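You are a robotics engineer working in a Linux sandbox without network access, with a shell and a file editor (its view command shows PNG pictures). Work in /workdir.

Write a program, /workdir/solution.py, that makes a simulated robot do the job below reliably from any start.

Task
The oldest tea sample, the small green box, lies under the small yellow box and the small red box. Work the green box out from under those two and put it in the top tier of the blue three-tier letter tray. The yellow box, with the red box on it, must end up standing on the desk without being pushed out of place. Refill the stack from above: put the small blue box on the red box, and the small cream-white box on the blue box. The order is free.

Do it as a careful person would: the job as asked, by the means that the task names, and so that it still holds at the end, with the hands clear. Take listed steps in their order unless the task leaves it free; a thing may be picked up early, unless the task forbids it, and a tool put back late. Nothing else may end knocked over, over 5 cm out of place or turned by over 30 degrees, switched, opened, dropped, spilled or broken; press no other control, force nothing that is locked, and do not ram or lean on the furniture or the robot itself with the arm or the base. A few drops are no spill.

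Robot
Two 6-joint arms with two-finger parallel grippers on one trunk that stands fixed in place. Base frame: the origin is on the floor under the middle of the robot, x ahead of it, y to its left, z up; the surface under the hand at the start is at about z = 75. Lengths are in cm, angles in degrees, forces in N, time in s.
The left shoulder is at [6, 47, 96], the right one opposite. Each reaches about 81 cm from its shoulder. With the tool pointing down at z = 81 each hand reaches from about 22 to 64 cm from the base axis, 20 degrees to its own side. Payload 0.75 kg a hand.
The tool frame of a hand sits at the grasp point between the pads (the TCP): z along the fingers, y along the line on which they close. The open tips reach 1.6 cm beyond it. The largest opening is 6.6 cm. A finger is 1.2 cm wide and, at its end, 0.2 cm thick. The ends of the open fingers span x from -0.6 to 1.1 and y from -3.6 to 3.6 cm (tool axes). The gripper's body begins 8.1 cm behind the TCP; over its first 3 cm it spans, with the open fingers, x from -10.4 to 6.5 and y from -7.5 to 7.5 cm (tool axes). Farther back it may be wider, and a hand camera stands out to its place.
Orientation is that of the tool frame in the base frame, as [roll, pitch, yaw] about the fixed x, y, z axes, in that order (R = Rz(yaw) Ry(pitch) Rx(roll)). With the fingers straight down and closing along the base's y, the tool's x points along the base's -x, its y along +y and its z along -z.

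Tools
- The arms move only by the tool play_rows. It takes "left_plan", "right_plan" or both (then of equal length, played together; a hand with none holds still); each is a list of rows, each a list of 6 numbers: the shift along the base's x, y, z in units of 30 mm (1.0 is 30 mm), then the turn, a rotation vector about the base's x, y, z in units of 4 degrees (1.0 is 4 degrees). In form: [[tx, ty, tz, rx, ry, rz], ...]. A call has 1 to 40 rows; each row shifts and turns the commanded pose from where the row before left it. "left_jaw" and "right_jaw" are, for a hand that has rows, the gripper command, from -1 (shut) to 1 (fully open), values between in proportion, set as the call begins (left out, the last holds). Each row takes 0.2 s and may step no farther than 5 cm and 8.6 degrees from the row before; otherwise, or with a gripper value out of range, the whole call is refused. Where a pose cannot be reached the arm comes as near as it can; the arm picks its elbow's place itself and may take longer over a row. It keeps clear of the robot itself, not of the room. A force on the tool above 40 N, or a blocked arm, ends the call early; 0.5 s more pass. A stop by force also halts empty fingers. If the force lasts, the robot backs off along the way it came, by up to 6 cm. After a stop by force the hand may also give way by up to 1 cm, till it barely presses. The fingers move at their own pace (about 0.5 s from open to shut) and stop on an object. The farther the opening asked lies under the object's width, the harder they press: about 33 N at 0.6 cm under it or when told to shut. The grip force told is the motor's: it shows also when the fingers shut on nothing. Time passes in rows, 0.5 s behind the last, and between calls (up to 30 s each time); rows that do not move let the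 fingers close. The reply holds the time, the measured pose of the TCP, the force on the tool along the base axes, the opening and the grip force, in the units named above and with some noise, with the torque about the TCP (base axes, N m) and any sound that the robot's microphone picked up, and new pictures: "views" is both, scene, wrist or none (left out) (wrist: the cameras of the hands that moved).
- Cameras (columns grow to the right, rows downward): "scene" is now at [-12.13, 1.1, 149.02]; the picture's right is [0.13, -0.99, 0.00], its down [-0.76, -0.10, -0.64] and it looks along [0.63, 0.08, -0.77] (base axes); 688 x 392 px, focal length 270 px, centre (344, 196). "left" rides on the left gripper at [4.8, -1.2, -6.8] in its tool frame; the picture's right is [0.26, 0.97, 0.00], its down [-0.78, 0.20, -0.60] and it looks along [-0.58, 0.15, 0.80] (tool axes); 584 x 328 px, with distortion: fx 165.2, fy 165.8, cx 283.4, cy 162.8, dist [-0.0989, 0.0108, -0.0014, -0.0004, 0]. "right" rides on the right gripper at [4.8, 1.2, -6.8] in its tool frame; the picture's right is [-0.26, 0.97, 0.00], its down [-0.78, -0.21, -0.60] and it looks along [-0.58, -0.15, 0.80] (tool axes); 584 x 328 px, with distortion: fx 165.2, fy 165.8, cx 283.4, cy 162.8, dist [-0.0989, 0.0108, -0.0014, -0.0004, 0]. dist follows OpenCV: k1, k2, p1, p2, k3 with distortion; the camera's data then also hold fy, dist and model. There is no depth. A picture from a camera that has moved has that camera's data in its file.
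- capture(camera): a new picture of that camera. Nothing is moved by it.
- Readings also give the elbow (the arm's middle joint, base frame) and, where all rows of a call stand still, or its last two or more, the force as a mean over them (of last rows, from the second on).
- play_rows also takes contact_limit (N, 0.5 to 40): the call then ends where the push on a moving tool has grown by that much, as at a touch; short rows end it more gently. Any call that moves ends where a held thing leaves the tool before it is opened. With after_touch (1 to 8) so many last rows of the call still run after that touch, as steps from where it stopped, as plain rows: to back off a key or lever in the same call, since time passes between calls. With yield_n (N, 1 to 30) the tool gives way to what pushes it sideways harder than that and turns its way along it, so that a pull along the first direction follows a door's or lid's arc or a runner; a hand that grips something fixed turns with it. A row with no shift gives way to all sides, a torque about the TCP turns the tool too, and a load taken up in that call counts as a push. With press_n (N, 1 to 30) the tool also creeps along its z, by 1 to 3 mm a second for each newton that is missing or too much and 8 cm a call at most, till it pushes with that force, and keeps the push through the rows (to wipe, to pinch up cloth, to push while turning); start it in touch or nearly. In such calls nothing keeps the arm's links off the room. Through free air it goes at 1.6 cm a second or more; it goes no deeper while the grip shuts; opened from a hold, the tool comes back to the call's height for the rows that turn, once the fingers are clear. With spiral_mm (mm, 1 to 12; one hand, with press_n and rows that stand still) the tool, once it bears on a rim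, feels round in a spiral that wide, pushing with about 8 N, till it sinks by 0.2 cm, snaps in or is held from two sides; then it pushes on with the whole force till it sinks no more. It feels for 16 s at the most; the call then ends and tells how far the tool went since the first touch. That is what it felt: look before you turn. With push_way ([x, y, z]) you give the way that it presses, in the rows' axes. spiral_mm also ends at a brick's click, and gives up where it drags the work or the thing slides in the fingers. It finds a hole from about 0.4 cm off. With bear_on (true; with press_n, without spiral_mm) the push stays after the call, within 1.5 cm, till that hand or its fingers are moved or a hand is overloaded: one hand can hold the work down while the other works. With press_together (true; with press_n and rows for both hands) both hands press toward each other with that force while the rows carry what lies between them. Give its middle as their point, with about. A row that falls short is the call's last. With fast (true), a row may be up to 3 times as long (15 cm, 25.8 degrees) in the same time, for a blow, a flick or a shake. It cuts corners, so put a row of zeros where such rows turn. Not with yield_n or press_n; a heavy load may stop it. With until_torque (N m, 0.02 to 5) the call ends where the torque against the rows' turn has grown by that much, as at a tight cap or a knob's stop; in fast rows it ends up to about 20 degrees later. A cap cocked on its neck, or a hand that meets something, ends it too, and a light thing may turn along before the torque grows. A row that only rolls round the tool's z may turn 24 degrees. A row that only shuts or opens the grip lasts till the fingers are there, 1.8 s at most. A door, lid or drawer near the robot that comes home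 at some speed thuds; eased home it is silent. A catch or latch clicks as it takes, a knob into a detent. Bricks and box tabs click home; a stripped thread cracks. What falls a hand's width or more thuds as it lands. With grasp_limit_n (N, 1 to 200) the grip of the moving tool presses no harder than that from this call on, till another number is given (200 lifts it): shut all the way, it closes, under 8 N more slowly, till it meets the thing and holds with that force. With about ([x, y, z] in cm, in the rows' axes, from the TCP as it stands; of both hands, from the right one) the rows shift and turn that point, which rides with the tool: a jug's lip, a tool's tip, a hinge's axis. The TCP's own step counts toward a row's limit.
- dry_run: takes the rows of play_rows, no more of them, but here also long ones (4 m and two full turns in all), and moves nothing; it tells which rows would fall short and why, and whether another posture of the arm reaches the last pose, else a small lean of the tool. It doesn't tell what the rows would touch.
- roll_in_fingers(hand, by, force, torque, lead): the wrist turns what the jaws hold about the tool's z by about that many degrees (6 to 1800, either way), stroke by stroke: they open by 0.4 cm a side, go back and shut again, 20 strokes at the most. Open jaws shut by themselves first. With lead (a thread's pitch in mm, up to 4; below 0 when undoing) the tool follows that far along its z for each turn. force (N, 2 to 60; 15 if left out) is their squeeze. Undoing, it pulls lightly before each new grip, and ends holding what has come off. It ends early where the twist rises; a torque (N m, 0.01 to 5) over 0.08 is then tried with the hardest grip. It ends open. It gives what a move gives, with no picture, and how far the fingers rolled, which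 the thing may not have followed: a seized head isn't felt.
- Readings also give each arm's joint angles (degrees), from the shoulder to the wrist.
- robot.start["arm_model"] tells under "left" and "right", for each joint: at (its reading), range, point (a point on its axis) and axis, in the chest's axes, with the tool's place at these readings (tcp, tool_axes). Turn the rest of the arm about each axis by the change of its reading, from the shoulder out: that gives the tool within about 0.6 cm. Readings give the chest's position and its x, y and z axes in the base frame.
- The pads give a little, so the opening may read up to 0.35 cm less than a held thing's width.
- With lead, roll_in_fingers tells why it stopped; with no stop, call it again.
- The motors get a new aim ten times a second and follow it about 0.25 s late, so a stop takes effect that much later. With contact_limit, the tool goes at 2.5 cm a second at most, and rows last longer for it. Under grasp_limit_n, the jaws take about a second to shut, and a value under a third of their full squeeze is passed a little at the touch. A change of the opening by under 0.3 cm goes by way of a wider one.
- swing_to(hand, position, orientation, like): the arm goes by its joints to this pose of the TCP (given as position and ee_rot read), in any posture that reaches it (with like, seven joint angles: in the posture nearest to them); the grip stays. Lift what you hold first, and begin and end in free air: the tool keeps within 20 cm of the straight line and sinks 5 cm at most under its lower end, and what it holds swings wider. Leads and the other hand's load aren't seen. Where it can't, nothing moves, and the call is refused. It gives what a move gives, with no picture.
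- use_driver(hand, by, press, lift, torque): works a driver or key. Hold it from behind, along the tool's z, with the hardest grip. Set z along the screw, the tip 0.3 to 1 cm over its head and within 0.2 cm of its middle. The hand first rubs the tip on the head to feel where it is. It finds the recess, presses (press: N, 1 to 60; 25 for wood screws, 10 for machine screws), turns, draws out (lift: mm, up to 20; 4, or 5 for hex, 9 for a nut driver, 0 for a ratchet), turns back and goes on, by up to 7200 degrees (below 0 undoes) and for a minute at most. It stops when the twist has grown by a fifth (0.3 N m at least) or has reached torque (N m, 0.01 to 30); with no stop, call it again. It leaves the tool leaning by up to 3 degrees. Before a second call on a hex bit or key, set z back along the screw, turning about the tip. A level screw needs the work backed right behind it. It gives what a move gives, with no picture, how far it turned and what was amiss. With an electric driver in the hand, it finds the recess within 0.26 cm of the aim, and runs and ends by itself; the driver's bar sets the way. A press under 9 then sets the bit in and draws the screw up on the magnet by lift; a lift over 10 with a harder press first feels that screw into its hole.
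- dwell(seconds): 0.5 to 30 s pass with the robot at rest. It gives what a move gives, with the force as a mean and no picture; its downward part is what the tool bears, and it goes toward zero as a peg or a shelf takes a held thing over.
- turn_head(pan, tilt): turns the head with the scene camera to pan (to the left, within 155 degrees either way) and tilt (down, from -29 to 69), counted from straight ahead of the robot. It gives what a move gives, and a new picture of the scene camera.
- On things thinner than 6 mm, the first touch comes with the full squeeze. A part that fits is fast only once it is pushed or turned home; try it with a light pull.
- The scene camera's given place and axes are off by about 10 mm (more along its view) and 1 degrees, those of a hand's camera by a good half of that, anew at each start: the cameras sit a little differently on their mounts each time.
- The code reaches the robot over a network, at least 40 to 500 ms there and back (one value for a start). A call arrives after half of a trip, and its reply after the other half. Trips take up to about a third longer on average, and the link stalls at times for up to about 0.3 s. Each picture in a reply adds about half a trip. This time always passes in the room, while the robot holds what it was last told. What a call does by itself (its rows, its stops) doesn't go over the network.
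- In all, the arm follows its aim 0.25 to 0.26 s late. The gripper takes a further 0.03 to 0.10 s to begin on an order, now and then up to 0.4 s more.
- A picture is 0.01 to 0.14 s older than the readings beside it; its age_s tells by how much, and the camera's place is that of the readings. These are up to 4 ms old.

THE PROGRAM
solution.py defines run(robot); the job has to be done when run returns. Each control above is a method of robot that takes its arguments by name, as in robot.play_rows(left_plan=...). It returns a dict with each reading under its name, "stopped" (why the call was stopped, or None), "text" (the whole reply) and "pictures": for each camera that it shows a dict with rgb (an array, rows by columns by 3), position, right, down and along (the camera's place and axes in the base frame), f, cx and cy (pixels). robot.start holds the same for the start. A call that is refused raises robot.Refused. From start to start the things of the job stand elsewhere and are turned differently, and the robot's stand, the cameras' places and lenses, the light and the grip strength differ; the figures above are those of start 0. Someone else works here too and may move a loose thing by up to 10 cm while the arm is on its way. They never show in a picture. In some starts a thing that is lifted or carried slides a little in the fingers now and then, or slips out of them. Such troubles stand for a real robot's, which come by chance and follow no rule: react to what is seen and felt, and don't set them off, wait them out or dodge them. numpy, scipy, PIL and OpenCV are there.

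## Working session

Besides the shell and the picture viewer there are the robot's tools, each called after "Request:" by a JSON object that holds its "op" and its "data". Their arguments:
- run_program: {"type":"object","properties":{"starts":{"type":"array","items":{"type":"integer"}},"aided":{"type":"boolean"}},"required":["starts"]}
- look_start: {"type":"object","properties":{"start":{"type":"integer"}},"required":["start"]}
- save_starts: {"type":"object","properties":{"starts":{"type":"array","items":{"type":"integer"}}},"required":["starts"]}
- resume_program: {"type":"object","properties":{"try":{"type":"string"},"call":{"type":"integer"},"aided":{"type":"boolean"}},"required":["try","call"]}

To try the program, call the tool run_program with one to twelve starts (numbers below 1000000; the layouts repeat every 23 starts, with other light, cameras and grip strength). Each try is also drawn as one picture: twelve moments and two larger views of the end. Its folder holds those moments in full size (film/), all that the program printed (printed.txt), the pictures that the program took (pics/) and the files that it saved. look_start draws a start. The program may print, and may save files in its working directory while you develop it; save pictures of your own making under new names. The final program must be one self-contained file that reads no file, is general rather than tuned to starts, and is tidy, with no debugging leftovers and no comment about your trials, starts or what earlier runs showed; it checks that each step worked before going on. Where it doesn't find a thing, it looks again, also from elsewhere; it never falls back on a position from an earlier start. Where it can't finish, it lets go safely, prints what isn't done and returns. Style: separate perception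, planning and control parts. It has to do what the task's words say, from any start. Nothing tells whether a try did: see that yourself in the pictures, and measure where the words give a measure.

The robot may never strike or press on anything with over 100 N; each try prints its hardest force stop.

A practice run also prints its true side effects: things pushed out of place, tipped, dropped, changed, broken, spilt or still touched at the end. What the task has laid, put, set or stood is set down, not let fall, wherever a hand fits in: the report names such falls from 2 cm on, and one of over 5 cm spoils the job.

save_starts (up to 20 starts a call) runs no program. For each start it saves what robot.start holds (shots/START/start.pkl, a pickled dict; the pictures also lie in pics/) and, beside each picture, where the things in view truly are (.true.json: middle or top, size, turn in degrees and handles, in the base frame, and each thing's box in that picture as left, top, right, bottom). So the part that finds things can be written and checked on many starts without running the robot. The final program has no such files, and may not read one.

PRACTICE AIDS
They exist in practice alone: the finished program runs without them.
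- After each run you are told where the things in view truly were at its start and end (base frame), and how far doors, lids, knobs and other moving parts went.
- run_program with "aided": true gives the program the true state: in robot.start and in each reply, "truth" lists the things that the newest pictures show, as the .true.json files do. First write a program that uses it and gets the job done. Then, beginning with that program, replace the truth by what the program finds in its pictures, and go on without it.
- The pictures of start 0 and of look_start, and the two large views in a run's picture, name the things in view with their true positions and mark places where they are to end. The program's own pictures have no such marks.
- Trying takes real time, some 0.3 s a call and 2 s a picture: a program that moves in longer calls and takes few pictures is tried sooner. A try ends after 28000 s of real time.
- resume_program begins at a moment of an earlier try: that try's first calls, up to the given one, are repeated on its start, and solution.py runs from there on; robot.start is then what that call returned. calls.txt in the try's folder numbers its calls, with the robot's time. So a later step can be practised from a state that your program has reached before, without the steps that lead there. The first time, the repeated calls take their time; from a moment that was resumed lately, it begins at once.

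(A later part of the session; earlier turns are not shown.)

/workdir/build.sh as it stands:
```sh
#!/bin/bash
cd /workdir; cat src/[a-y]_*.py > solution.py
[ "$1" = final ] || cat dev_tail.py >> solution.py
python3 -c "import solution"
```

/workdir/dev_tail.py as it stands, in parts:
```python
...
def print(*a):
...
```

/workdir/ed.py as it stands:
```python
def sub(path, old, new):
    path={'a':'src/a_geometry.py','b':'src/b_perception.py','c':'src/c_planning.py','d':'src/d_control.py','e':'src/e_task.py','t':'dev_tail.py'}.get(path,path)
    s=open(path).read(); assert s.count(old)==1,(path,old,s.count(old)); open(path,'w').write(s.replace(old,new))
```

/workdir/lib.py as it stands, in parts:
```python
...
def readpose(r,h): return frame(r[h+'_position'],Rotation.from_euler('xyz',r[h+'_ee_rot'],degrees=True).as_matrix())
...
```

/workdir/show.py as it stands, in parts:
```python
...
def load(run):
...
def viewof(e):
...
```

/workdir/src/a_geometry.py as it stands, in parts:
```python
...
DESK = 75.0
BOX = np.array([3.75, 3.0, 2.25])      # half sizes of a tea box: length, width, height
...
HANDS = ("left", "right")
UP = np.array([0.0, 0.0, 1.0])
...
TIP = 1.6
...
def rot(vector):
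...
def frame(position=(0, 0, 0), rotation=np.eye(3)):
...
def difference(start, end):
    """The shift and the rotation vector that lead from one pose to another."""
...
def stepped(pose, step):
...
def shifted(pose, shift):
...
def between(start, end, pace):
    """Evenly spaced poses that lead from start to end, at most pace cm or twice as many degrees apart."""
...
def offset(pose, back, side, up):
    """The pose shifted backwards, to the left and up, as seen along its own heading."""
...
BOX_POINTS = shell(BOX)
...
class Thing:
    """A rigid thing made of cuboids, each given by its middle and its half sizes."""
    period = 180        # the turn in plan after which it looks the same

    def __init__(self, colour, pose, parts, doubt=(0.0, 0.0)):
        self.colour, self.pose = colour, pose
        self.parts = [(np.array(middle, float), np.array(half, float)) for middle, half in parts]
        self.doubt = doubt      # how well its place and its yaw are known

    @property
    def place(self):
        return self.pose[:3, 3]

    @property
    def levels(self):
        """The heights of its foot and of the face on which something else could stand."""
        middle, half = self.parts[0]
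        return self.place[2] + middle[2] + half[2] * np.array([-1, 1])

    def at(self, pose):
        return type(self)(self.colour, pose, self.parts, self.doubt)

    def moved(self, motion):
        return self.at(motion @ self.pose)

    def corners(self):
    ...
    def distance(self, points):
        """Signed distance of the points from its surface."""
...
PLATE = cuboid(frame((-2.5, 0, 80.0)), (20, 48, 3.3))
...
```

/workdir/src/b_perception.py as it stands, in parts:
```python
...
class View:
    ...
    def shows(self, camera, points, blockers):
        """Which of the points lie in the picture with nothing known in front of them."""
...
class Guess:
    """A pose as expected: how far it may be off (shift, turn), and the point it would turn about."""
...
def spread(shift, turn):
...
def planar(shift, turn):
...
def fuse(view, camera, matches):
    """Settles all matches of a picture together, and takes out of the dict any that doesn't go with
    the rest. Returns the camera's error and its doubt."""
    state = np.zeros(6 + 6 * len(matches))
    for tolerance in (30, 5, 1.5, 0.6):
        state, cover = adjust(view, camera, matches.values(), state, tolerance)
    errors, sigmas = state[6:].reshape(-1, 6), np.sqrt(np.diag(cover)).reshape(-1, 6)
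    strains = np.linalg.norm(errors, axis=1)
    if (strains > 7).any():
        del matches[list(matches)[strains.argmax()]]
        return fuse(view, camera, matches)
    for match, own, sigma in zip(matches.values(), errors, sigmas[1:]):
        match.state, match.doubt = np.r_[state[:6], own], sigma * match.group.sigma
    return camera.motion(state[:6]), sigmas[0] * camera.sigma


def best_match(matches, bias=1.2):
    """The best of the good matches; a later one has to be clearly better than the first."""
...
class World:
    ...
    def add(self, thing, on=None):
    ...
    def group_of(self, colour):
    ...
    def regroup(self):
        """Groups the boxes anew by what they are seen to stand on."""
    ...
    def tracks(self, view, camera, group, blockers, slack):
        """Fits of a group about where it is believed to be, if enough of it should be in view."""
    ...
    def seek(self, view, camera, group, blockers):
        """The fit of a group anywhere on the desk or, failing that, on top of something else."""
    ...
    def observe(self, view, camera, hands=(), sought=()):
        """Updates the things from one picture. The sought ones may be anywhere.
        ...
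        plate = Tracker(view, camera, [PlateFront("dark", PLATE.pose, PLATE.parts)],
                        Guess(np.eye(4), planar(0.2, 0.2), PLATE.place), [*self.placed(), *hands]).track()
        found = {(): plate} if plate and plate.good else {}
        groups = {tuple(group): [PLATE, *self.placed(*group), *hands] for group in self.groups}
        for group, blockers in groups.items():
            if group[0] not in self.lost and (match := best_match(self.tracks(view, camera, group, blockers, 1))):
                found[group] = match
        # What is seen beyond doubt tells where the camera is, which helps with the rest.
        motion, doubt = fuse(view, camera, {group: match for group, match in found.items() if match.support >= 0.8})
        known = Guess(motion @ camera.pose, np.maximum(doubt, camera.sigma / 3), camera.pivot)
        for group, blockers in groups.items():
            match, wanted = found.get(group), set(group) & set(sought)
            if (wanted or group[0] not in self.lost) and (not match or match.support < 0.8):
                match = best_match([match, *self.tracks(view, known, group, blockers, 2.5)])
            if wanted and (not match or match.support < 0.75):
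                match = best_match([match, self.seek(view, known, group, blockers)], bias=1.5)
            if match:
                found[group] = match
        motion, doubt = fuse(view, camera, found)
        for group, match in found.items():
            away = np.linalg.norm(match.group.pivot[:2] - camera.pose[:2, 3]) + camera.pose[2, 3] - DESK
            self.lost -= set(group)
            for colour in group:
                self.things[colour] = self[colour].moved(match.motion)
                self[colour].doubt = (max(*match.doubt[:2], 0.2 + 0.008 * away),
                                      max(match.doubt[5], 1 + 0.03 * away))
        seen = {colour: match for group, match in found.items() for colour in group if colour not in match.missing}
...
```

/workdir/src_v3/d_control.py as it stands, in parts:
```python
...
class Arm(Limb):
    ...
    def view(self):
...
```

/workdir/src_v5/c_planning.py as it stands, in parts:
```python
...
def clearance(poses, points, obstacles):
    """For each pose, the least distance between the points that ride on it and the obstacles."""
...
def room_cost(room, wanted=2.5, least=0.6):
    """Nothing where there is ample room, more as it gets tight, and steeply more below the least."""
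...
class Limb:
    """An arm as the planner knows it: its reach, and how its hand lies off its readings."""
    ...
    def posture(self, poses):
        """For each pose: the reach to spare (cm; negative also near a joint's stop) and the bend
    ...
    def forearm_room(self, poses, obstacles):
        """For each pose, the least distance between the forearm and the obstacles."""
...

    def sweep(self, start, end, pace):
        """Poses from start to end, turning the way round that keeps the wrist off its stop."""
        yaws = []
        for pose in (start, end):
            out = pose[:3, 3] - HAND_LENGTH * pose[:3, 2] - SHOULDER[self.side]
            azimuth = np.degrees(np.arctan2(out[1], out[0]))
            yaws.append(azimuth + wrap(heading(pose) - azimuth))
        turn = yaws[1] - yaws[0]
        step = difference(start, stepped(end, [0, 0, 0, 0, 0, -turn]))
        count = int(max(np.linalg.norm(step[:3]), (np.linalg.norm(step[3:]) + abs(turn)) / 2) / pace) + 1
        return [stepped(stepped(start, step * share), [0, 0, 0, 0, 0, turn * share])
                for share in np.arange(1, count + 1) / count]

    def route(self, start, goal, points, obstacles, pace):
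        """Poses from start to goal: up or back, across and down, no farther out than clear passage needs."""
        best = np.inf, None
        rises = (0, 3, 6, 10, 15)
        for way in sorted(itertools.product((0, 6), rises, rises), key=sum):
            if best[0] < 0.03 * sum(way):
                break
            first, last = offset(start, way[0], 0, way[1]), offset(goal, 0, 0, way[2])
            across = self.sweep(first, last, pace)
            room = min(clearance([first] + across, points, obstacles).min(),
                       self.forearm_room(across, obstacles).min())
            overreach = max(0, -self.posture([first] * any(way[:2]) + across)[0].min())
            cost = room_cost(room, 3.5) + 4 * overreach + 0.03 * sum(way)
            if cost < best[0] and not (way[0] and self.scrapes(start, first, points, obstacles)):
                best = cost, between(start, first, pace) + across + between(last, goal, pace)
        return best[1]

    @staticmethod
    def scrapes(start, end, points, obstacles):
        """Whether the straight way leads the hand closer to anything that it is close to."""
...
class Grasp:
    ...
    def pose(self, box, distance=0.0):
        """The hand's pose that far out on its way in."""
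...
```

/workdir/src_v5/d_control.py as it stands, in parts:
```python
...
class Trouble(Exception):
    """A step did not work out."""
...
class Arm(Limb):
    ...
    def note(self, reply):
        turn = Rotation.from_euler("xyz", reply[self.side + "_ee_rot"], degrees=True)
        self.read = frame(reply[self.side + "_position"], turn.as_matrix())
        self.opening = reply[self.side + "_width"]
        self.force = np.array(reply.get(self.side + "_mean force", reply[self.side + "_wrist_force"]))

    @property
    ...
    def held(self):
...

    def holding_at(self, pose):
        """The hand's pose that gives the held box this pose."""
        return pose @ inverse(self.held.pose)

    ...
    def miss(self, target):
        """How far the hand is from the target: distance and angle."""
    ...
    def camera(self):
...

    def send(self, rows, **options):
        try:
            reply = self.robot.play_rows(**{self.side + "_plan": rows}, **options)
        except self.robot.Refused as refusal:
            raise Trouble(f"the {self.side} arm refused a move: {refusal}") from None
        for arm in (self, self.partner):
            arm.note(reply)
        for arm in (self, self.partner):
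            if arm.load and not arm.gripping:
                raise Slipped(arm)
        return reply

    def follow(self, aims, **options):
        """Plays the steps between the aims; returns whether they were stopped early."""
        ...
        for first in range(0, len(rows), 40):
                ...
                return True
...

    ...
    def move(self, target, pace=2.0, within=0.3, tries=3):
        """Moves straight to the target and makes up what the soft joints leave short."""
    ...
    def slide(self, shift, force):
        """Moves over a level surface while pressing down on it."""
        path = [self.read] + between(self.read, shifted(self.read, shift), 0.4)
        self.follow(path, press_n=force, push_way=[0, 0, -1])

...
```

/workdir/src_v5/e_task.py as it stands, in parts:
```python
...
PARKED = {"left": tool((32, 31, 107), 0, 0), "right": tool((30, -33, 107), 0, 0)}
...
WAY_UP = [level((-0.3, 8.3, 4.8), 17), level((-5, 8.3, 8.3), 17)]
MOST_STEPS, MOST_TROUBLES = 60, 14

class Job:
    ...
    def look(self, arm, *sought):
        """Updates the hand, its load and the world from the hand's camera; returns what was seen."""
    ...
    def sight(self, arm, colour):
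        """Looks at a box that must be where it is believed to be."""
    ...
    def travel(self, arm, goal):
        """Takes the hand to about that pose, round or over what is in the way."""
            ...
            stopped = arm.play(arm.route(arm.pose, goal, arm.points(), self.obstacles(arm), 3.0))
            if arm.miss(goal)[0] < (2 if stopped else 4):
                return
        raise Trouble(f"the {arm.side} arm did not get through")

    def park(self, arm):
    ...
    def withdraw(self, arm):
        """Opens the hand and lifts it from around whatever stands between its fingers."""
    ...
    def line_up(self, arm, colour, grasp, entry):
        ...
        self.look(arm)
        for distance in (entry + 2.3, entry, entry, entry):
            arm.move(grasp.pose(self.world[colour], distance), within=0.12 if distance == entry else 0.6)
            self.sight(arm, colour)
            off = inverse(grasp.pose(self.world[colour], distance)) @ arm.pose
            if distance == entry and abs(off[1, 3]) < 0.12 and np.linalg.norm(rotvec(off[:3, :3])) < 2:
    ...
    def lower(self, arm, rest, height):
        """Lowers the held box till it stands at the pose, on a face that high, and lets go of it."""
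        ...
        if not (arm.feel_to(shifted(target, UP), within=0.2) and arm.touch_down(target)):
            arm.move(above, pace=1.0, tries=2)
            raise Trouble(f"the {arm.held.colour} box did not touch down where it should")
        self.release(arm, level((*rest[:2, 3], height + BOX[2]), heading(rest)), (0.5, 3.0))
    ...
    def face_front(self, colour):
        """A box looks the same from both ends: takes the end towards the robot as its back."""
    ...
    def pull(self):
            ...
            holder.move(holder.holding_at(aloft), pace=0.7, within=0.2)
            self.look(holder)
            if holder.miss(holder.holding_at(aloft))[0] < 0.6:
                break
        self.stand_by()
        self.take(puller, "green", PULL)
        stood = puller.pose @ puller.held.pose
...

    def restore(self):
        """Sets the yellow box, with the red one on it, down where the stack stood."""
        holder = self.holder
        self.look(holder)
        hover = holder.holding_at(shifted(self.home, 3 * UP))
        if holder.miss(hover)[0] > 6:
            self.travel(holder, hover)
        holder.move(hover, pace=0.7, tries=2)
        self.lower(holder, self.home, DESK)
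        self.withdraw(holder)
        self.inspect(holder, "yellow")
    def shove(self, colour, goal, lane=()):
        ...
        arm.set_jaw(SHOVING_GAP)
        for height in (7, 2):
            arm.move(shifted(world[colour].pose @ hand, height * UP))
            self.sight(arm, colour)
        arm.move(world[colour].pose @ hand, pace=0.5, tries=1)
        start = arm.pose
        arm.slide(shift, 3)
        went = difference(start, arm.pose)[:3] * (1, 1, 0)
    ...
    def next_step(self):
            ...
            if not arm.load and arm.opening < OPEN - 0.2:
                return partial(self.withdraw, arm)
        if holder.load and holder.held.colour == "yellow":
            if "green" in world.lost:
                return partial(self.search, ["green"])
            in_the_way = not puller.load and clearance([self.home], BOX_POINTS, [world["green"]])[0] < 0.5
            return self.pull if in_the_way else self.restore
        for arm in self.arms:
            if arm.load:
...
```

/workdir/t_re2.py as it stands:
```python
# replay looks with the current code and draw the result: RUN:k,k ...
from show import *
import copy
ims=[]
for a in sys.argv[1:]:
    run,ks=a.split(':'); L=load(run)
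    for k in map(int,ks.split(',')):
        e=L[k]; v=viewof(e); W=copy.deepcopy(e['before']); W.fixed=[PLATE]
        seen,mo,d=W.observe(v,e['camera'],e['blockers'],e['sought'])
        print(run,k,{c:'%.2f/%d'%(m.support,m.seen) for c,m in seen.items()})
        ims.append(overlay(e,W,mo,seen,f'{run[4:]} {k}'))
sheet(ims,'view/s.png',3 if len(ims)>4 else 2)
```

View /workdir/view/s.png

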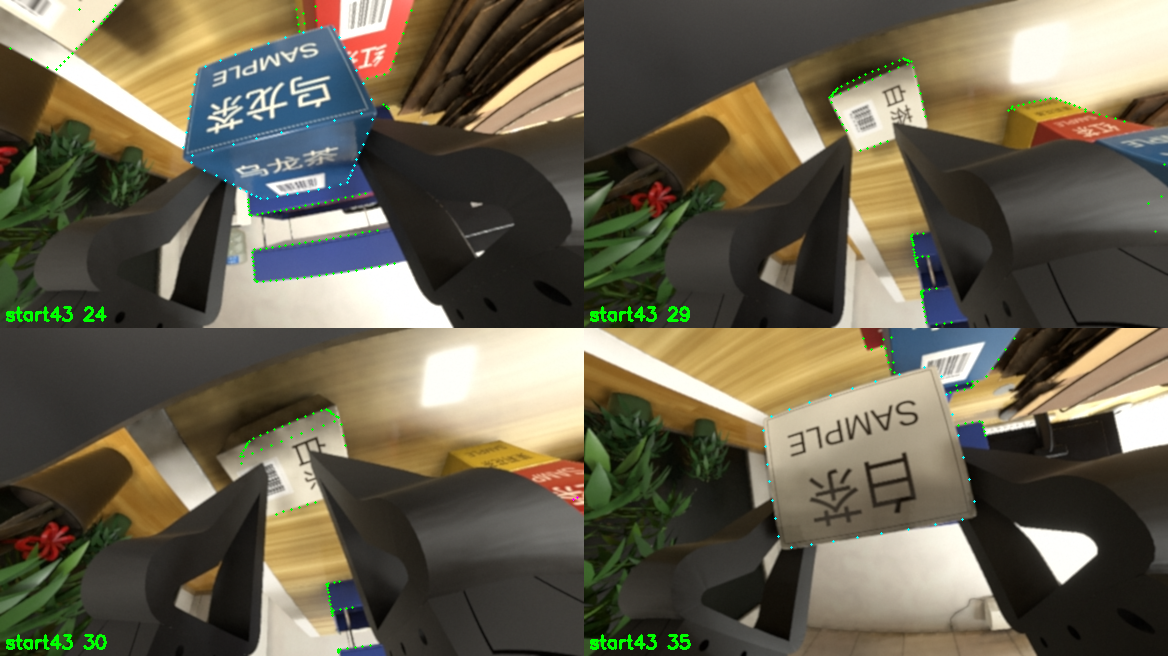

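```bash
cd /workdir && ls runs/016_start43 runs | head -80 | tr '\n' ' '; cat > t_strain.py <<'EOF'
# replay all looks singly; list those whose fit strains the prior
from show import *
import copy,os
from multiprocessing import Pool
def one(run):
    out=[]; norms=[]
    for k,e in enumerate(load(run)):
        v=viewof(e); W=copy.deepcopy(e['before']); W.fixed=[PLATE]
        seen,mo,d=W.observe(v,e['camera'],e['blockers'],e['sought'])
        ms={}
        for c,m in seen.items(): ms.setdefault(id(m),(c,m))
        cam=difference(frame(e['camera'].pivot),mo@frame(e['camera'].pivot)); n=np.linalg.norm(cam/e['camera'].sigma)
        own={c:np.linalg.norm((difference(e['before'][c].pose,W[c].pose)[[0,1]])/e['before'][c].doubt[0]) for c,m in ms.values() if c not in e['before'].lost}
        norms.append(n)
        if n>4 or max(own.values(),default=0)>3:
            out.append(f'   {k}: cam {n:.1f} {cam.round(1)} '+' '.join('%s %.2f/%d o%.1f'%(c,m.support,m.seen,own.get(c,0)) for c,m in ms.values()))
    return run+'\n'+'\n'.join(out),norms
if __name__=='__main__':
    runs=[os.path.basename(r) for a in sys.argv[1:] for r in sorted(glob.glob('runs/'+a))]; N=[]
    with Pool(2) as p:
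        for r,n in p.imap(one,runs): print(r); N+=n
    print(len(N),np.percentile(N,[50,75,90,95,99]))
EOF
python3 t_strain.py '015_start3[78]' '016_start39' '016_start4[1-4]'
```

```text
runs: 003_start0 004_start3 005_start4 006_start4 007_start4 008_start4 009_start2 009_start4 010_start2 010_start4 011_start2 011_start20 011_start4 012_start2 012_start20 012_start4 013_start24 013_start28 013_start29 013_start30 013_start31 013_start32 013_start33 013_start34 014_start24 014_start29 014_start35 014_start36 015_start24 015_start29 015_start37 015_start38 016_start39 016_start40 016_start41 016_start42 016_start43 016_start44  runs/016_start43: calls.pkl calls.txt film film.png looks.pkl.gz pics printed.txt solution.py trace.txt 015_start37

015_start38

016_start39
   21: cam 4.5 [-0.6 -1.8 -0.7  0.2 -2.3  1.9] tray 0.91/62 o1.3 white 0.79/22 o3.5
016_start41

016_start42

016_start43
   1: cam 1.8 [ 0.4 -0.8  0.1 -1.1 -1.1  3.5] green 0.97/92 o1.2 blue 1.00/13 o1.0 tray 0.99/75 o0.8 white 0.91/20 o20.7
   24: cam 1.8 [ 0.2  0.7 -0.1  0.4 -0.4 -1.6] tray 0.95/41 o0.5 white 1.00/15 o4.1 yellow 0.91/10 o2.3
   30: cam 4.5 [-0.5 -0.2  1.  -0.1  1.8  0.3] tray 1.00/16 o0.5 white 0.69/20 o1.4
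   31: cam 5.3 [ 0.  -0.  -1.6  1.1 -2.5  0.2] tray 0.99/39 o0.2 white 0.85/22 o0.5
016_start44
   2: cam 4.6 [ 2.8 -0.6 -0.4 -1.5  5.4 -2.6] tray 0.97/95 o4.1 green 0.98/65 o1.4 blue 0.97/35 o1.0 white 1.00/39 o0.9
   7: cam 2.6 [ 1.   0.   0.1  0.3 -0.3 -1. ] tray 0.93/25 o1.2 green 0.91/21 o4.9 blue 0.99/29 o1.1 white 0.98/34 o1.9
   8: cam 2.2 [-0.6  0.   0.  -0.1 -0.1  0.1] tray 0.71/27 o1.1 green 0.76/37 o5.0 white 0.94/41 o1.4
265 [0.76 1.27 1.9  2.38 4.49]
```

```bash
cd /workdir && cat > t_wrist.py <<'EOF'
from lib import *
import sys
for run in sorted(glob.glob('runs/'+sys.argv[1])):
    try: C=pickle.load(open(run+'/calls.pkl','rb'))
    except Exception: continue
    out=[]
    for h in HANDS:
        J=np.array([c[2][h+'_joint angles'] for c in C])
        out.append('%s j5 %4.0f..%4.0f j6 %4.0f..%4.0f j7 %4.0f..%4.0f'%(h[0],J[:,4].min(),J[:,4].max(),J[:,5].min(),J[:,5].max(),J[:,6].min(),J[:,6].max()))
    print(run[5:],*out)
print(C[0][2]['arm_model']['right']['range'])
EOF
python3 t_wrist.py '01[3-6]*'; python3 - <<'EOF'
import sys; sys.path.insert(0,'/workdir')
from lib import *
C=pickle.load(open('/workdir/runs/016_start43/calls.pkl','rb'))
a=readpose(C[143][2],'right'); b=readpose(C[144][2],'right'); L=Limb('right')
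for up in (6,10,15):
    P=L.sweep(shifted(a,up*UP),b,3.0); s,bend=L.posture(P); print(up,bend.round(0),s.round(0))
EOF
```

```text
013_start24 l j5   -5..  24 j6   68.. 101 j7  -98..  60 r j5  -61..  24 j6   33.. 101 j7 -110.. 112
013_start28 l j5  -64..  79 j6   31.. 107 j7 -109.. 114 r j5  -62..  36 j6   36..  96 j7 -142.. 119
013_start29 l j5   -0..   8 j6   67.. 103 j7   31..  60 r j5  -60..   5 j6   30..  98 j7 -123.. 110
013_start30 l j5  -14..  11 j6   64.. 103 j7  -71..  69 r j5  -62..  51 j6   30.. 103 j7  -86.. 112
013_start31 l j5  -22..  23 j6   58.. 102 j7  -81..  74 r j5  -56..   4 j6   34.. 100 j7    4.. 114
013_start32 l j5  -51..  43 j6   38.. 111 j7  -68.. 102 r j5  -64..   4 j6   35..  98 j7 -114.. 122
013_start33 l j5  -12..  10 j6   60.. 112 j7  -48..  79 r j5  -57..  42 j6   34.. 102 j7  -96.. 109
013_start34 l j5    0..  13 j6   67.. 106 j7   31..  61 r j5  -93..   3 j6  -35.. 106 j7   28.. 113
014_start24 l j5  -52..  24 j6   58.. 101 j7  -99..  99 r j5  -61..  22 j6   36.. 101 j7 -109.. 112
014_start29 l j5    0..  13 j6   73.. 103 j7   30..  60 r j5  -61..   7 j6   28..  98 j7 -124.. 111
014_start35 l j5  -36..  31 j6   44.. 110 j7  -55..  92 r j5  -63..  26 j6   26..  99 j7  -38.. 117
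014_start36 l j5   -4..   8 j6   69.. 108 j7   31..  63 r j5  -59.. 128 j6  -73.. 100 j7 -139.. 116
015_start24 l j5  -42..   8 j6   41.. 101 j7   18..  97 r j5  -61..  18 j6   36.. 107 j7 -148.. 112
015_start29 l j5    0..   8 j6   64.. 103 j7   29..  60 r j5  -61..   8 j6   36..  98 j7 -132.. 110
015_start37 l j5    0..  10 j6   65.. 102 j7   31..  63 r j5  -67..  18 j6   41..  99 j7 -161.. 117
015_start38 l j5    0..  12 j6   62.. 101 j7   28..  60 r j5  -62..  63 j6   27.. 101 j7 -137.. 108
016_start39 l j5    0..  11 j6   65.. 104 j7   32..  61 r j5  -57..  34 j6   28.. 100 j7 -143.. 113
016_start40 l j5   -4..   8 j6   86.. 104 j7   32..  60 r j5  -50..   5 j6   72..  98 j7   26.. 103
016_start41 l j5  -48..  48 j6   41.. 102 j7 -132..  97 r j5  -59..   4 j6   47.. 100 j7   24.. 108
016_start42 l j5  -23..  12 j6   40.. 104 j7  -16..  77 r j5  -57..  20 j6   40..  96 j7 -156.. 112
016_start43 l j5    0..  10 j6   68..  99 j7   27..  58 r j5  -56.. 176 j6  -92.. 105 j7 -155.. 116
016_start44 l j5   -2..   9 j6   76.. 106 j7   32..  61 r j5  -66..  36 j6   31.. 102 j7 -115.. 122
[[-175.0, 175.0], [-104.0, 70.0], [0.0, 0.0], [2.0, 178.0], [-175.0, 175.0], [-105.0, 126.0], [-175.0, 175.0]]
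6 [34. 29. 23. 17. 12.  9. 10. 14. 19. 25. 31. 38. 44. 50. 57. 63. 70. 77.] [ 7.  6.  4.  1. -3. -9. -2.  4.  7.  9. 11. 12. 13. 13. 12. 11.  9.  6.]
10 [34. 28. 21. 15.  8.  4.  7. 13. 20. 26. 32. 38. 45. 51. 57. 63. 70. 77.] [ 9.  8.  7.  6.  3. -9.  4.  8.  9. 11. 11. 12. 13. 13. 12. 11.  9.  6.]
15 [36. 30. 22. 15.  8.  3.  8. 14. 21. 27. 33. 40. 46. 52. 58. 64. 70. 77.] [10. 10. 10. 10. 10. 11. 11. 12. 12. 12. 12. 13. 13. 13. 12. 11.  9.  6.]
```

```bash
cd /workdir && python3 - <<'EOF'
from ed import sub
# ---- perception
sub('b','''    @property
    def good(self):
        return self.support > 0.55 and self.seen > 10

    @property
    def merit(self):
        return self.support ** 2 * self.seen
''','''    @property
    def good(self):
        """The more a match differs from what was expected, the more outline must bear it out."""
        return self.support > 0.55 and self.seen > 9 and np.linalg.norm(self.state) < 3 + self.seen / 12

    @property
    def merit(self):
        return self.support ** 2 * self.seen / (1 + (np.linalg.norm(self.state) / 5) ** 4)
''')
sub('b','if (strains > 7).any():','if (strains > 3.5).any():')
sub('b','''        motion, doubt = fuse(view, camera, {group: match for group, match in found.items() if match.support >= 0.8})
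        known = Guess(motion @ camera.pose, np.maximum(doubt, camera.sigma / 3), camera.pivot)
        for group, blockers in groups.items():
            match, wanted = found.get(group), set(group) & set(sought)
            if (wanted or group[0] not in self.lost) and (not match or match.support < 0.8):
                match = best_match([match, *self.tracks(view, known, group, blockers, 2.5)])
            if wanted and (not match or match.support < 0.75):
                match = best_match([match, self.seek(view, known, group, blockers)], bias=1.5)
            if match:
                found[group] = match
''','''        firm = {group: match for group, match in found.items() if match.support >= 0.8}
        weak = {group: match for group, match in found.items() if group not in firm}
        motion, doubt = fuse(view, camera, firm)
        known = Guess(motion @ camera.pose, np.maximum(doubt, camera.sigma / 3), camera.pivot)
        found = dict(firm)
        for group, blockers in groups.items():
            lost, wanted = group[0] in self.lost, set(group) & set(sought)
            if group in firm or (lost and not wanted):
                continue
            match = best_match([weak.get(group), *self.tracks(view, known, group, blockers, 2.5)])
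            in_view = view.shows(known.pose, self[group[-1]].corners(), blockers).mean() > 0.7
            if wanted and (lost or in_view) and (not match or match.support < 0.75):
                match = best_match([match, self.seek(view, known, group, blockers)], bias=1.5)
            if match:
                found[group] = match
''')
# ---- routes
sub('c','''    def sweep(self, start, end, pace):
        """Poses from start to end, turning the way round that keeps the wrist off its stop."""
''','''    def sweep(self, start, end, dip, pace):
        """Poses from start to end, turning the way round that keeps the wrist off its stop.

        Halfway, the fingers point lower by the dip."""
''')
sub('c','''        count = int(max(np.linalg.norm(step[:3]), (np.linalg.norm(step[3:]) + abs(turn)) / 2) / pace) + 1
        return [stepped(stepped(start, step * share), [0, 0, 0, 0, 0, turn * share])
                for share in np.arange(1, count + 1) / count]
''','''        angle = np.hypot(np.linalg.norm(step[3:]) + np.pi * dip, turn) + np.linalg.norm(step[3:]) / 2
        count = int(max(np.linalg.norm(step[:3]), angle / 2) / pace) + 1
        return [stepped(stepped(start, step * share), [0, 0, 0, 0, 0, turn * share])
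                @ frame(rotation=rot([0, dip * np.sin(np.pi * share), 0]))
                for share in np.arange(1, count + 1) / count]
''')
sub('c','''        """Poses from start to goal: up or back, across and down, no farther out than clear passage needs."""
        best = np.inf, None
        rises = (0, 3, 6, 10, 15)
        for way in sorted(itertools.product((0, 6), rises, rises), key=sum):
            if best[0] < 0.03 * sum(way):
                break
            first, last = offset(start, way[0], 0, way[1]), offset(goal, 0, 0, way[2])
            across = self.sweep(first, last, pace)
            room = min(clearance([first] + across, points, obstacles).min(),
                       self.forearm_room(across, obstacles).min())
            overreach = max(0, -self.posture([first] * any(way[:2]) + across)[0].min())
            cost = room_cost(room, 3.5) + 4 * overreach + 0.03 * sum(way)
            if cost < best[0] and not (way[0] and self.scrapes(start, first, points, obstacles)):
                best = cost, between(start, first, pace) + across + between(last, goal, pace)
        return best[1]
''','''        """Poses from start to goal: up or back, across and down, no farther out than clear passage
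        needs. They keep off a straight wrist, through which the arm would come out twisted."""
        best = np.inf, None
        rises = (0, 3, 6, 10, 15)
        for way in sorted(itertools.product((0, 6), rises, rises, (0, 15, 30)), key=sum):
            if best[0] < 0.03 * sum(way):
                break
            first, last = offset(start, way[0], 0, way[1]), offset(goal, 0, 0, way[2])
            across = self.sweep(first, last, way[3], pace)
            spare, bend = self.posture([first] * any(way[:2]) + across)
            cost = 0.03 * sum(way) + 4 * max(0, -spare.min()) + (max(0, 24 - bend.min()) / 6) ** 2
            if cost < best[0]:
                cost += room_cost(min(clearance([first] + across, points, obstacles).min(),
                                      self.forearm_room(across, obstacles).min()), 3.5)
            if cost < best[0] and not (way[0] and self.scrapes(start, first, points, obstacles)):
                best = cost, between(start, first, pace) + across + between(last, goal, pace)
        return best[1]
''')
# ---- control
sub('d','''        self.opening = reply[self.side + "_width"]
''','''        self.opening = reply[self.side + "_width"]
        self.twisted = reply[self.side + "_joint angles"][5] < -10      # the wrist is bent the wrong way
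''')
sub('d','''    def holding_at(self, pose):''','''    @property
    def bite(self):
        """How far the fingertips reach in over the sides of the held box."""
        return -self.held.distance(TIP * UP)

    def holding_at(self, pose):''')
sub('d','''    def send(self, rows, **options):
        try:
            reply = self.robot.play_rows(**{self.side + "_plan": rows}, **options)
        except''','''    def order(self, control, **arguments):
        """Gives the robot an order, and takes in its reply."""
        try:
            reply = control(**arguments)
        except''')
sub('d','''    def follow(self, aims, **options):''','''    def send(self, rows, **options):
        return self.order(self.robot.play_rows, **{self.side + "_plan": rows}, **options)

    def swing(self, pose):
        """Goes to the pose by the joints, into a posture like the one that the arm began with."""
        angles = Rotation.from_matrix(pose[:3, :3]).as_euler("xyz", degrees=True)
        self.doubt = spread(0.7, 3.0)
        self.order(self.robot.swing_to, hand=self.side, position=pose[:3, 3].tolist(), orientation=angles.tolist(),
                   like=list(self.robot.start[self.side + "_joint angles"]))

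    def follow(self, aims, **options):''')
sub('d','''        """Moves over a level surface while pressing down on it."""
        path = [self.read] + between''','''        """Sinks onto the level surface just below, and moves over it while pressing down on it."""
        path = [self.read] * 9 + between''')
# ---- the job
sub('e','''            if arm.miss(goal)[0] < (2 if stopped else 4):
                return
        raise Trouble(f"the {arm.side} arm did not get through")
''','''            if arm.twisted:
                break
            if arm.miss(goal)[0] < (2 if stopped else 4):
                return
        raise Trouble(f"the {arm.side} arm did not get through")

    def untwist(self, arm):
        """Lifts the hand well clear of everything, and brings the arm back into its usual posture."""
        arm.move(frame((*np.minimum(arm.pose[:2, 3], (32, np.inf)), 114), arm.pose[:3, :3]), tries=1)
        arm.swing(shifted(PARKED[arm.side], 5 * UP))
''')
sub('e','''        for distance in (entry + 2.3, entry, entry, entry):
            arm.move(grasp.pose(self.world[colour], distance), within=0.12 if distance == entry else 0.6)
            self.sight(arm, colour)
''','''        for before, distance in itertools.pairwise(entry + np.array([5.5, 2.3, 0, 0, 0])):
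            if arm.miss(grasp.pose(self.world[colour], before))[0] > 1:
                arm.move(grasp.pose(self.world[colour], before), tries=1)
            arm.move(grasp.pose(self.world[colour], distance), within=0.12 if distance == entry else 0.6)
            self.sight(arm, self.world.group_of(colour)[-1])
''')
sub('e','''            arm.move(above, pace=1.0, tries=2)
            raise Trouble(f"the {arm.held.colour} box did not touch down''','''            # Till a picture tells better, the box counts as having slid by as much as the hand fell short.
            slide = arm.pose[2, :3] * (target[2, 3] - arm.pose[2, 3])
            arm.load = [box.moved(frame(slide)) for box in arm.load]
            arm.move(above, pace=1.0, tries=2)
            raise Trouble(f"the {arm.held.colour} box did not touch down''')
sub('e','''            self.look(holder)
            if holder.miss(holder.holding_at(aloft))[0] < 0.6:
''','''            self.look(holder)
            if holder.bite < LEAST_BITE:
                raise Trouble("the yellow box has slid in the fingers")
            if holder.miss(holder.holding_at(aloft))[0] < 0.6:
''')
sub('e','''    def restore(self):
        """Sets the yellow box, with the red one on it, down where the stack stood."""
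        holder = self.holder
        self.look(holder)
        hover = holder.holding_at(shifted(self.home, 3 * UP))
        if holder.miss(hover)[0] > 6:
            self.travel(holder, hover)
        holder.move(hover, pace=0.7, tries=2)
        self.lower(holder, self.home, DESK)
''','''    def put_back(self):
        """Sets the yellow box, with the red one on it, back on the green one, to be taken anew."""
        holder, rest = self.holder, shifted(self.face_front("green").pose, 2 * BOX[2] * UP)
        self.look(holder)
        hover = holder.holding_at(shifted(rest, 2 * UP))
        holder.move(shifted(holder.pose, max(hover[2, 3] - holder.pose[2, 3], 0) * UP), pace=0.7, tries=1)
        holder.move(hover, pace=0.7, tries=2)
        self.lower(holder, rest, DESK + 2 * BOX[2])
        self.withdraw(holder)
        self.world.regroup()
        self.done.add("red")

    def restore(self):
        """Sets the yellow box, with the red one on it, down where the stack stood."""
        holder = self.holder
        self.look(holder)
        hover = holder.holding_at(shifted(self.home, 3 * UP))
        if holder.miss(hover)[0] > 6:
            self.travel(holder, hover)
        holder.move(hover, pace=0.7, tries=2)
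        self.lower(holder, self.home, DESK)
''')
sub('e','''        for height in (7, 2):
            arm.move(shifted(world[colour].pose @ hand, height * UP))
            self.sight(arm, colour)
        arm.move(world[colour].pose @ hand, pace=0.5, tries=1)
        start = arm.pose
''','''        for height in (7, 3):
            arm.move(shifted(world[colour].pose @ hand, height * UP))
            self.sight(arm, colour)
        arm.move(shifted(world[colour].pose @ hand, 1.3 * UP), pace=0.5, tries=1)
        start = arm.pose
''')
sub('e','''                return partial(self.withdraw, arm)
''','''                return partial(self.withdraw, arm)
            if arm.twisted:
                return partial(self.untwist, arm)
''')
sub('e','''            in_the_way = not puller.load and clearance([self.home], BOX_POINTS, [world["green"]])[0] < 0.5
            return self.pull if in_the_way else self.restore
''','''            if puller.load or clearance([self.home], BOX_POINTS, [world["green"]])[0] > 0.5:
                return self.restore
            squarely = np.linalg.norm(world["green"].place - self.home[:3, 3]) < 1.5
            return self.put_back if holder.bite < LEAST_BITE and squarely else self.pull
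''')
sub('e','''MOST_STEPS, MOST_TROUBLES''','''LEAST_BITE = 1.3        # with less, the yellow box is not held safely for long
MOST_STEPS, MOST_TROUBLES''')
EOF
./build.sh; python3 t_strain.py '016_start39' '016_start4[34]'; python3 t_re2.py 016_start43:24,29,30,1 016_start39:20,21
```

```text
016_start39
   21: cam 2.0 [-0.1 -0.5 -0.4  0.1 -1.5  0.3] tray 0.91/62 o0.3 white 0.76/21 o5.4
016_start43
   24: cam 0.8 [ 0.2  0.  -0.1  0.3 -0.2 -0.9] tray 0.95/41 o0.4 yellow 0.91/10 o0.8 white 1.00/16 o6.1
   30: cam 4.5 [-0.5 -0.2  1.  -0.1  1.8  0.3] tray 1.00/16 o0.5 white 0.69/20 o1.4
   31: cam 5.3 [ 0.  -0.  -1.6  1.1 -2.5  0.2] tray 0.99/39 o0.2 white 0.85/22 o0.5
016_start44
   2: cam 3.9 [ 2.3 -0.6 -0.4 -1.6  5.4 -1.3] green 0.98/65 o0.4 blue 0.97/35 o1.2 white 1.00/39 o1.3 tray 0.97/95 o5.3
   7: cam 1.0 [ 0.3 -0.   0.1  0.1 -0.3 -0.5] tray 0.93/25 o0.2 blue 0.99/29 o0.2 white 0.98/34 o0.4 green 0.91/20 o7.1
   8: cam 0.5 [-0.1  0.   0.  -0.  -0.1 -0. ] blue 0.94/9 o0.3 white 0.94/41 o0.3 tray 0.71/27 o0.4 green 0.76/36 o6.3
131 [0.8  1.31 1.69 2.16 4.35]
016_start43 24 {'tray': '0.95/41', 'yellow': '0.91/10', 'red': '0.91/10', 'white': '1.00/16'}
016_start43 29 {'tray': '0.85/51', 'yellow': '0.87/20', 'red': '0.87/20', 'blue': '0.87/20', 'white': '0.91/17'}
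016_start43 30 {'tray': '1.00/16', 'white': '0.69/20'}
016_start43 1 {'green': '0.97/92', 'yellow': '0.97/92', 'red': '0.97/92', 'blue': '1.00/13', 'tray': '0.99/75'}
016_start39 20 {'tray': '1.00/46', 'yellow': '1.00/14', 'red': '1.00/14', 'white': '1.00/16'}
016_start39 21 {'tray': '0.91/62', 'white': '0.76/21'}
```

View /workdir/view/s.png

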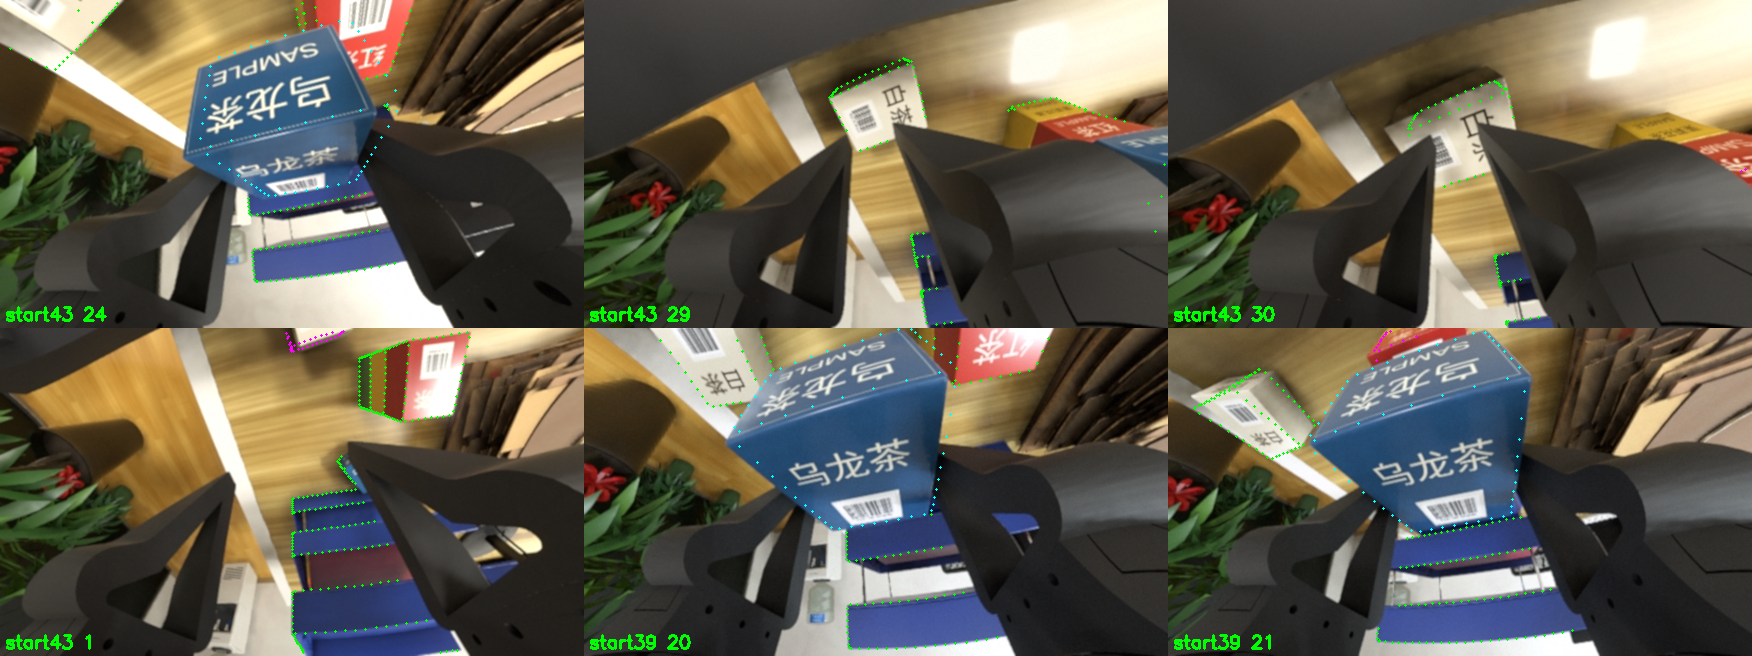

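```bash
cd /workdir && python3 - <<'EOF'
from ed import sub
sub('b','''    pivot: np.ndarray

    def motion''','''    pivot: np.ndarray
    slack: float = 1.0      # how many times wider the sigmas are than is truly expected

    def motion''')
sub('b','''    @property
    def good(self):
        """The more a match differs from what was expected, the more outline must bear it out."""
        return self.support > 0.55 and self.seen > 9 and np.linalg.norm(self.state) < 3 + self.seen / 12

    @property
    def merit(self):
        return self.support ** 2 * self.seen / (1 + (np.linalg.norm(self.state) / 5) ** 4)
''','''    @property
    def surprise(self):
        return np.linalg.norm(self.state * np.repeat([1, self.group.slack], 6))

    @property
    def good(self):
        """The more a match differs from what was expected, the more outline must bear it out."""
        return self.support > 0.55 and self.seen > 9 and self.surprise < 2.7 + self.support * self.seen / 10

    @property
    def merit(self):
        return self.support ** 2 * self.seen / (1 + (self.surprise / 8) ** 2)
''')
sub('b','guess = Guess(np.eye(4), slack * planar(*things[0].doubt), things[0].place)','guess = Guess(np.eye(4), slack * planar(*things[0].doubt), things[0].place, slack)')
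EOF
./build.sh; python3 t_all.py '016_start39' '016_start4[1-4]' '015_start3[78]' | sed 's/ ([0-9.]*s)//g'
```

```text
016_start39  8: weak tray 0.66/26 | 11: weak yellow 0.65/26 | 20: ~white 1.00/16 d2.5 -14 | 21: ~white 0.59/23 d0.9 9 | 23: weak yellow 0.61/23 | 27: ~tray 1.00/23 d1.4 -0 | 28: +yellow 1.00/9 d0.2
016_start41  3: +green 1.00/28 d0.4 | 12: weak yellow 0.69/30 | 27: -yellow
016_start42  8: weak tray 0.70/17 | 9: -blue | 19: -green | 20: -green | 25: weak yellow 0.67/20
016_start43  1: -white | 2: ~tray 0.95/37 d0.4 1 | 15: weak yellow 0.58/25 | 23: -white | 24: ~white 1.00/13 d2.2 3, ~yellow 0.91/10 d0.9 1 | 25: -white | 29: ~tray 0.85/51 d0.5 -0 | 30: ~white 0.60/10 d1.2 2 | 36: +yellow 1.00/10 d0.0 | 37: -yellow
016_start44  1: ~green 0.95/69 d1.5 -2, ~white 1.00/36 d0.5 0, ~tray 0.97/77 d2.1 0 | 2: ~tray 0.97/95 d1.1 2, ~green 0.98/65 d0.5 1 | 3: ~tray 0.93/74 d0.7 0 | 5: ~tray 1.00/50 d0.4 -0 | 7: ~tray 0.93/25 d1.0 1, ~green 0.56/18 d1.7 0, ~blue 0.99/29 d0.6 1, ~white 0.98/34 d0.8 1 | 8: ~tray 0.71/27 d0.6 -0, -green, ~blue 0.94/9 d0.4 -0, ~white 0.94/41 d0.5 -0 | 10: weak tray 0.65/30 | 12: -white | 14: weak green 0.70/15 | 15: weak tray 0.67/17, weak green 0.61/25 | 16: weak green 0.66/33 | 17: -white | 20: +yellow 0.84/12 d0.1 | 29: +blue 1.00/35 d9.1 | 36: +yellow 0.85/15 d0.0 | 41: -green | 43: MISSING (np.str_('red'),), +yellow 0.68/25 d0.1, -green | 44: MISSING (np.str_('blue'),), weak yellow 0.68/18 | 45: -green
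015_start37  3: +green 1.00/35 d0.2 | 7: ~tray 0.97/29 d0.0 180 | 12: ~tray 0.68/63 d0.5 178 | 20: ~white 0.98/10 d1.2 3 | 22: -white | 28: +yellow 1.00/17 d0.2
015_start38  9: ~tray 0.96/24 d0.0 180 | 13: ~tray 0.80/76 d0.2 179 | 21: +yellow 1.00/10 d0.1 | 27: +yellow 1.00/9 d0.1 | 30: MISSING (np.str_('blue'),)
```

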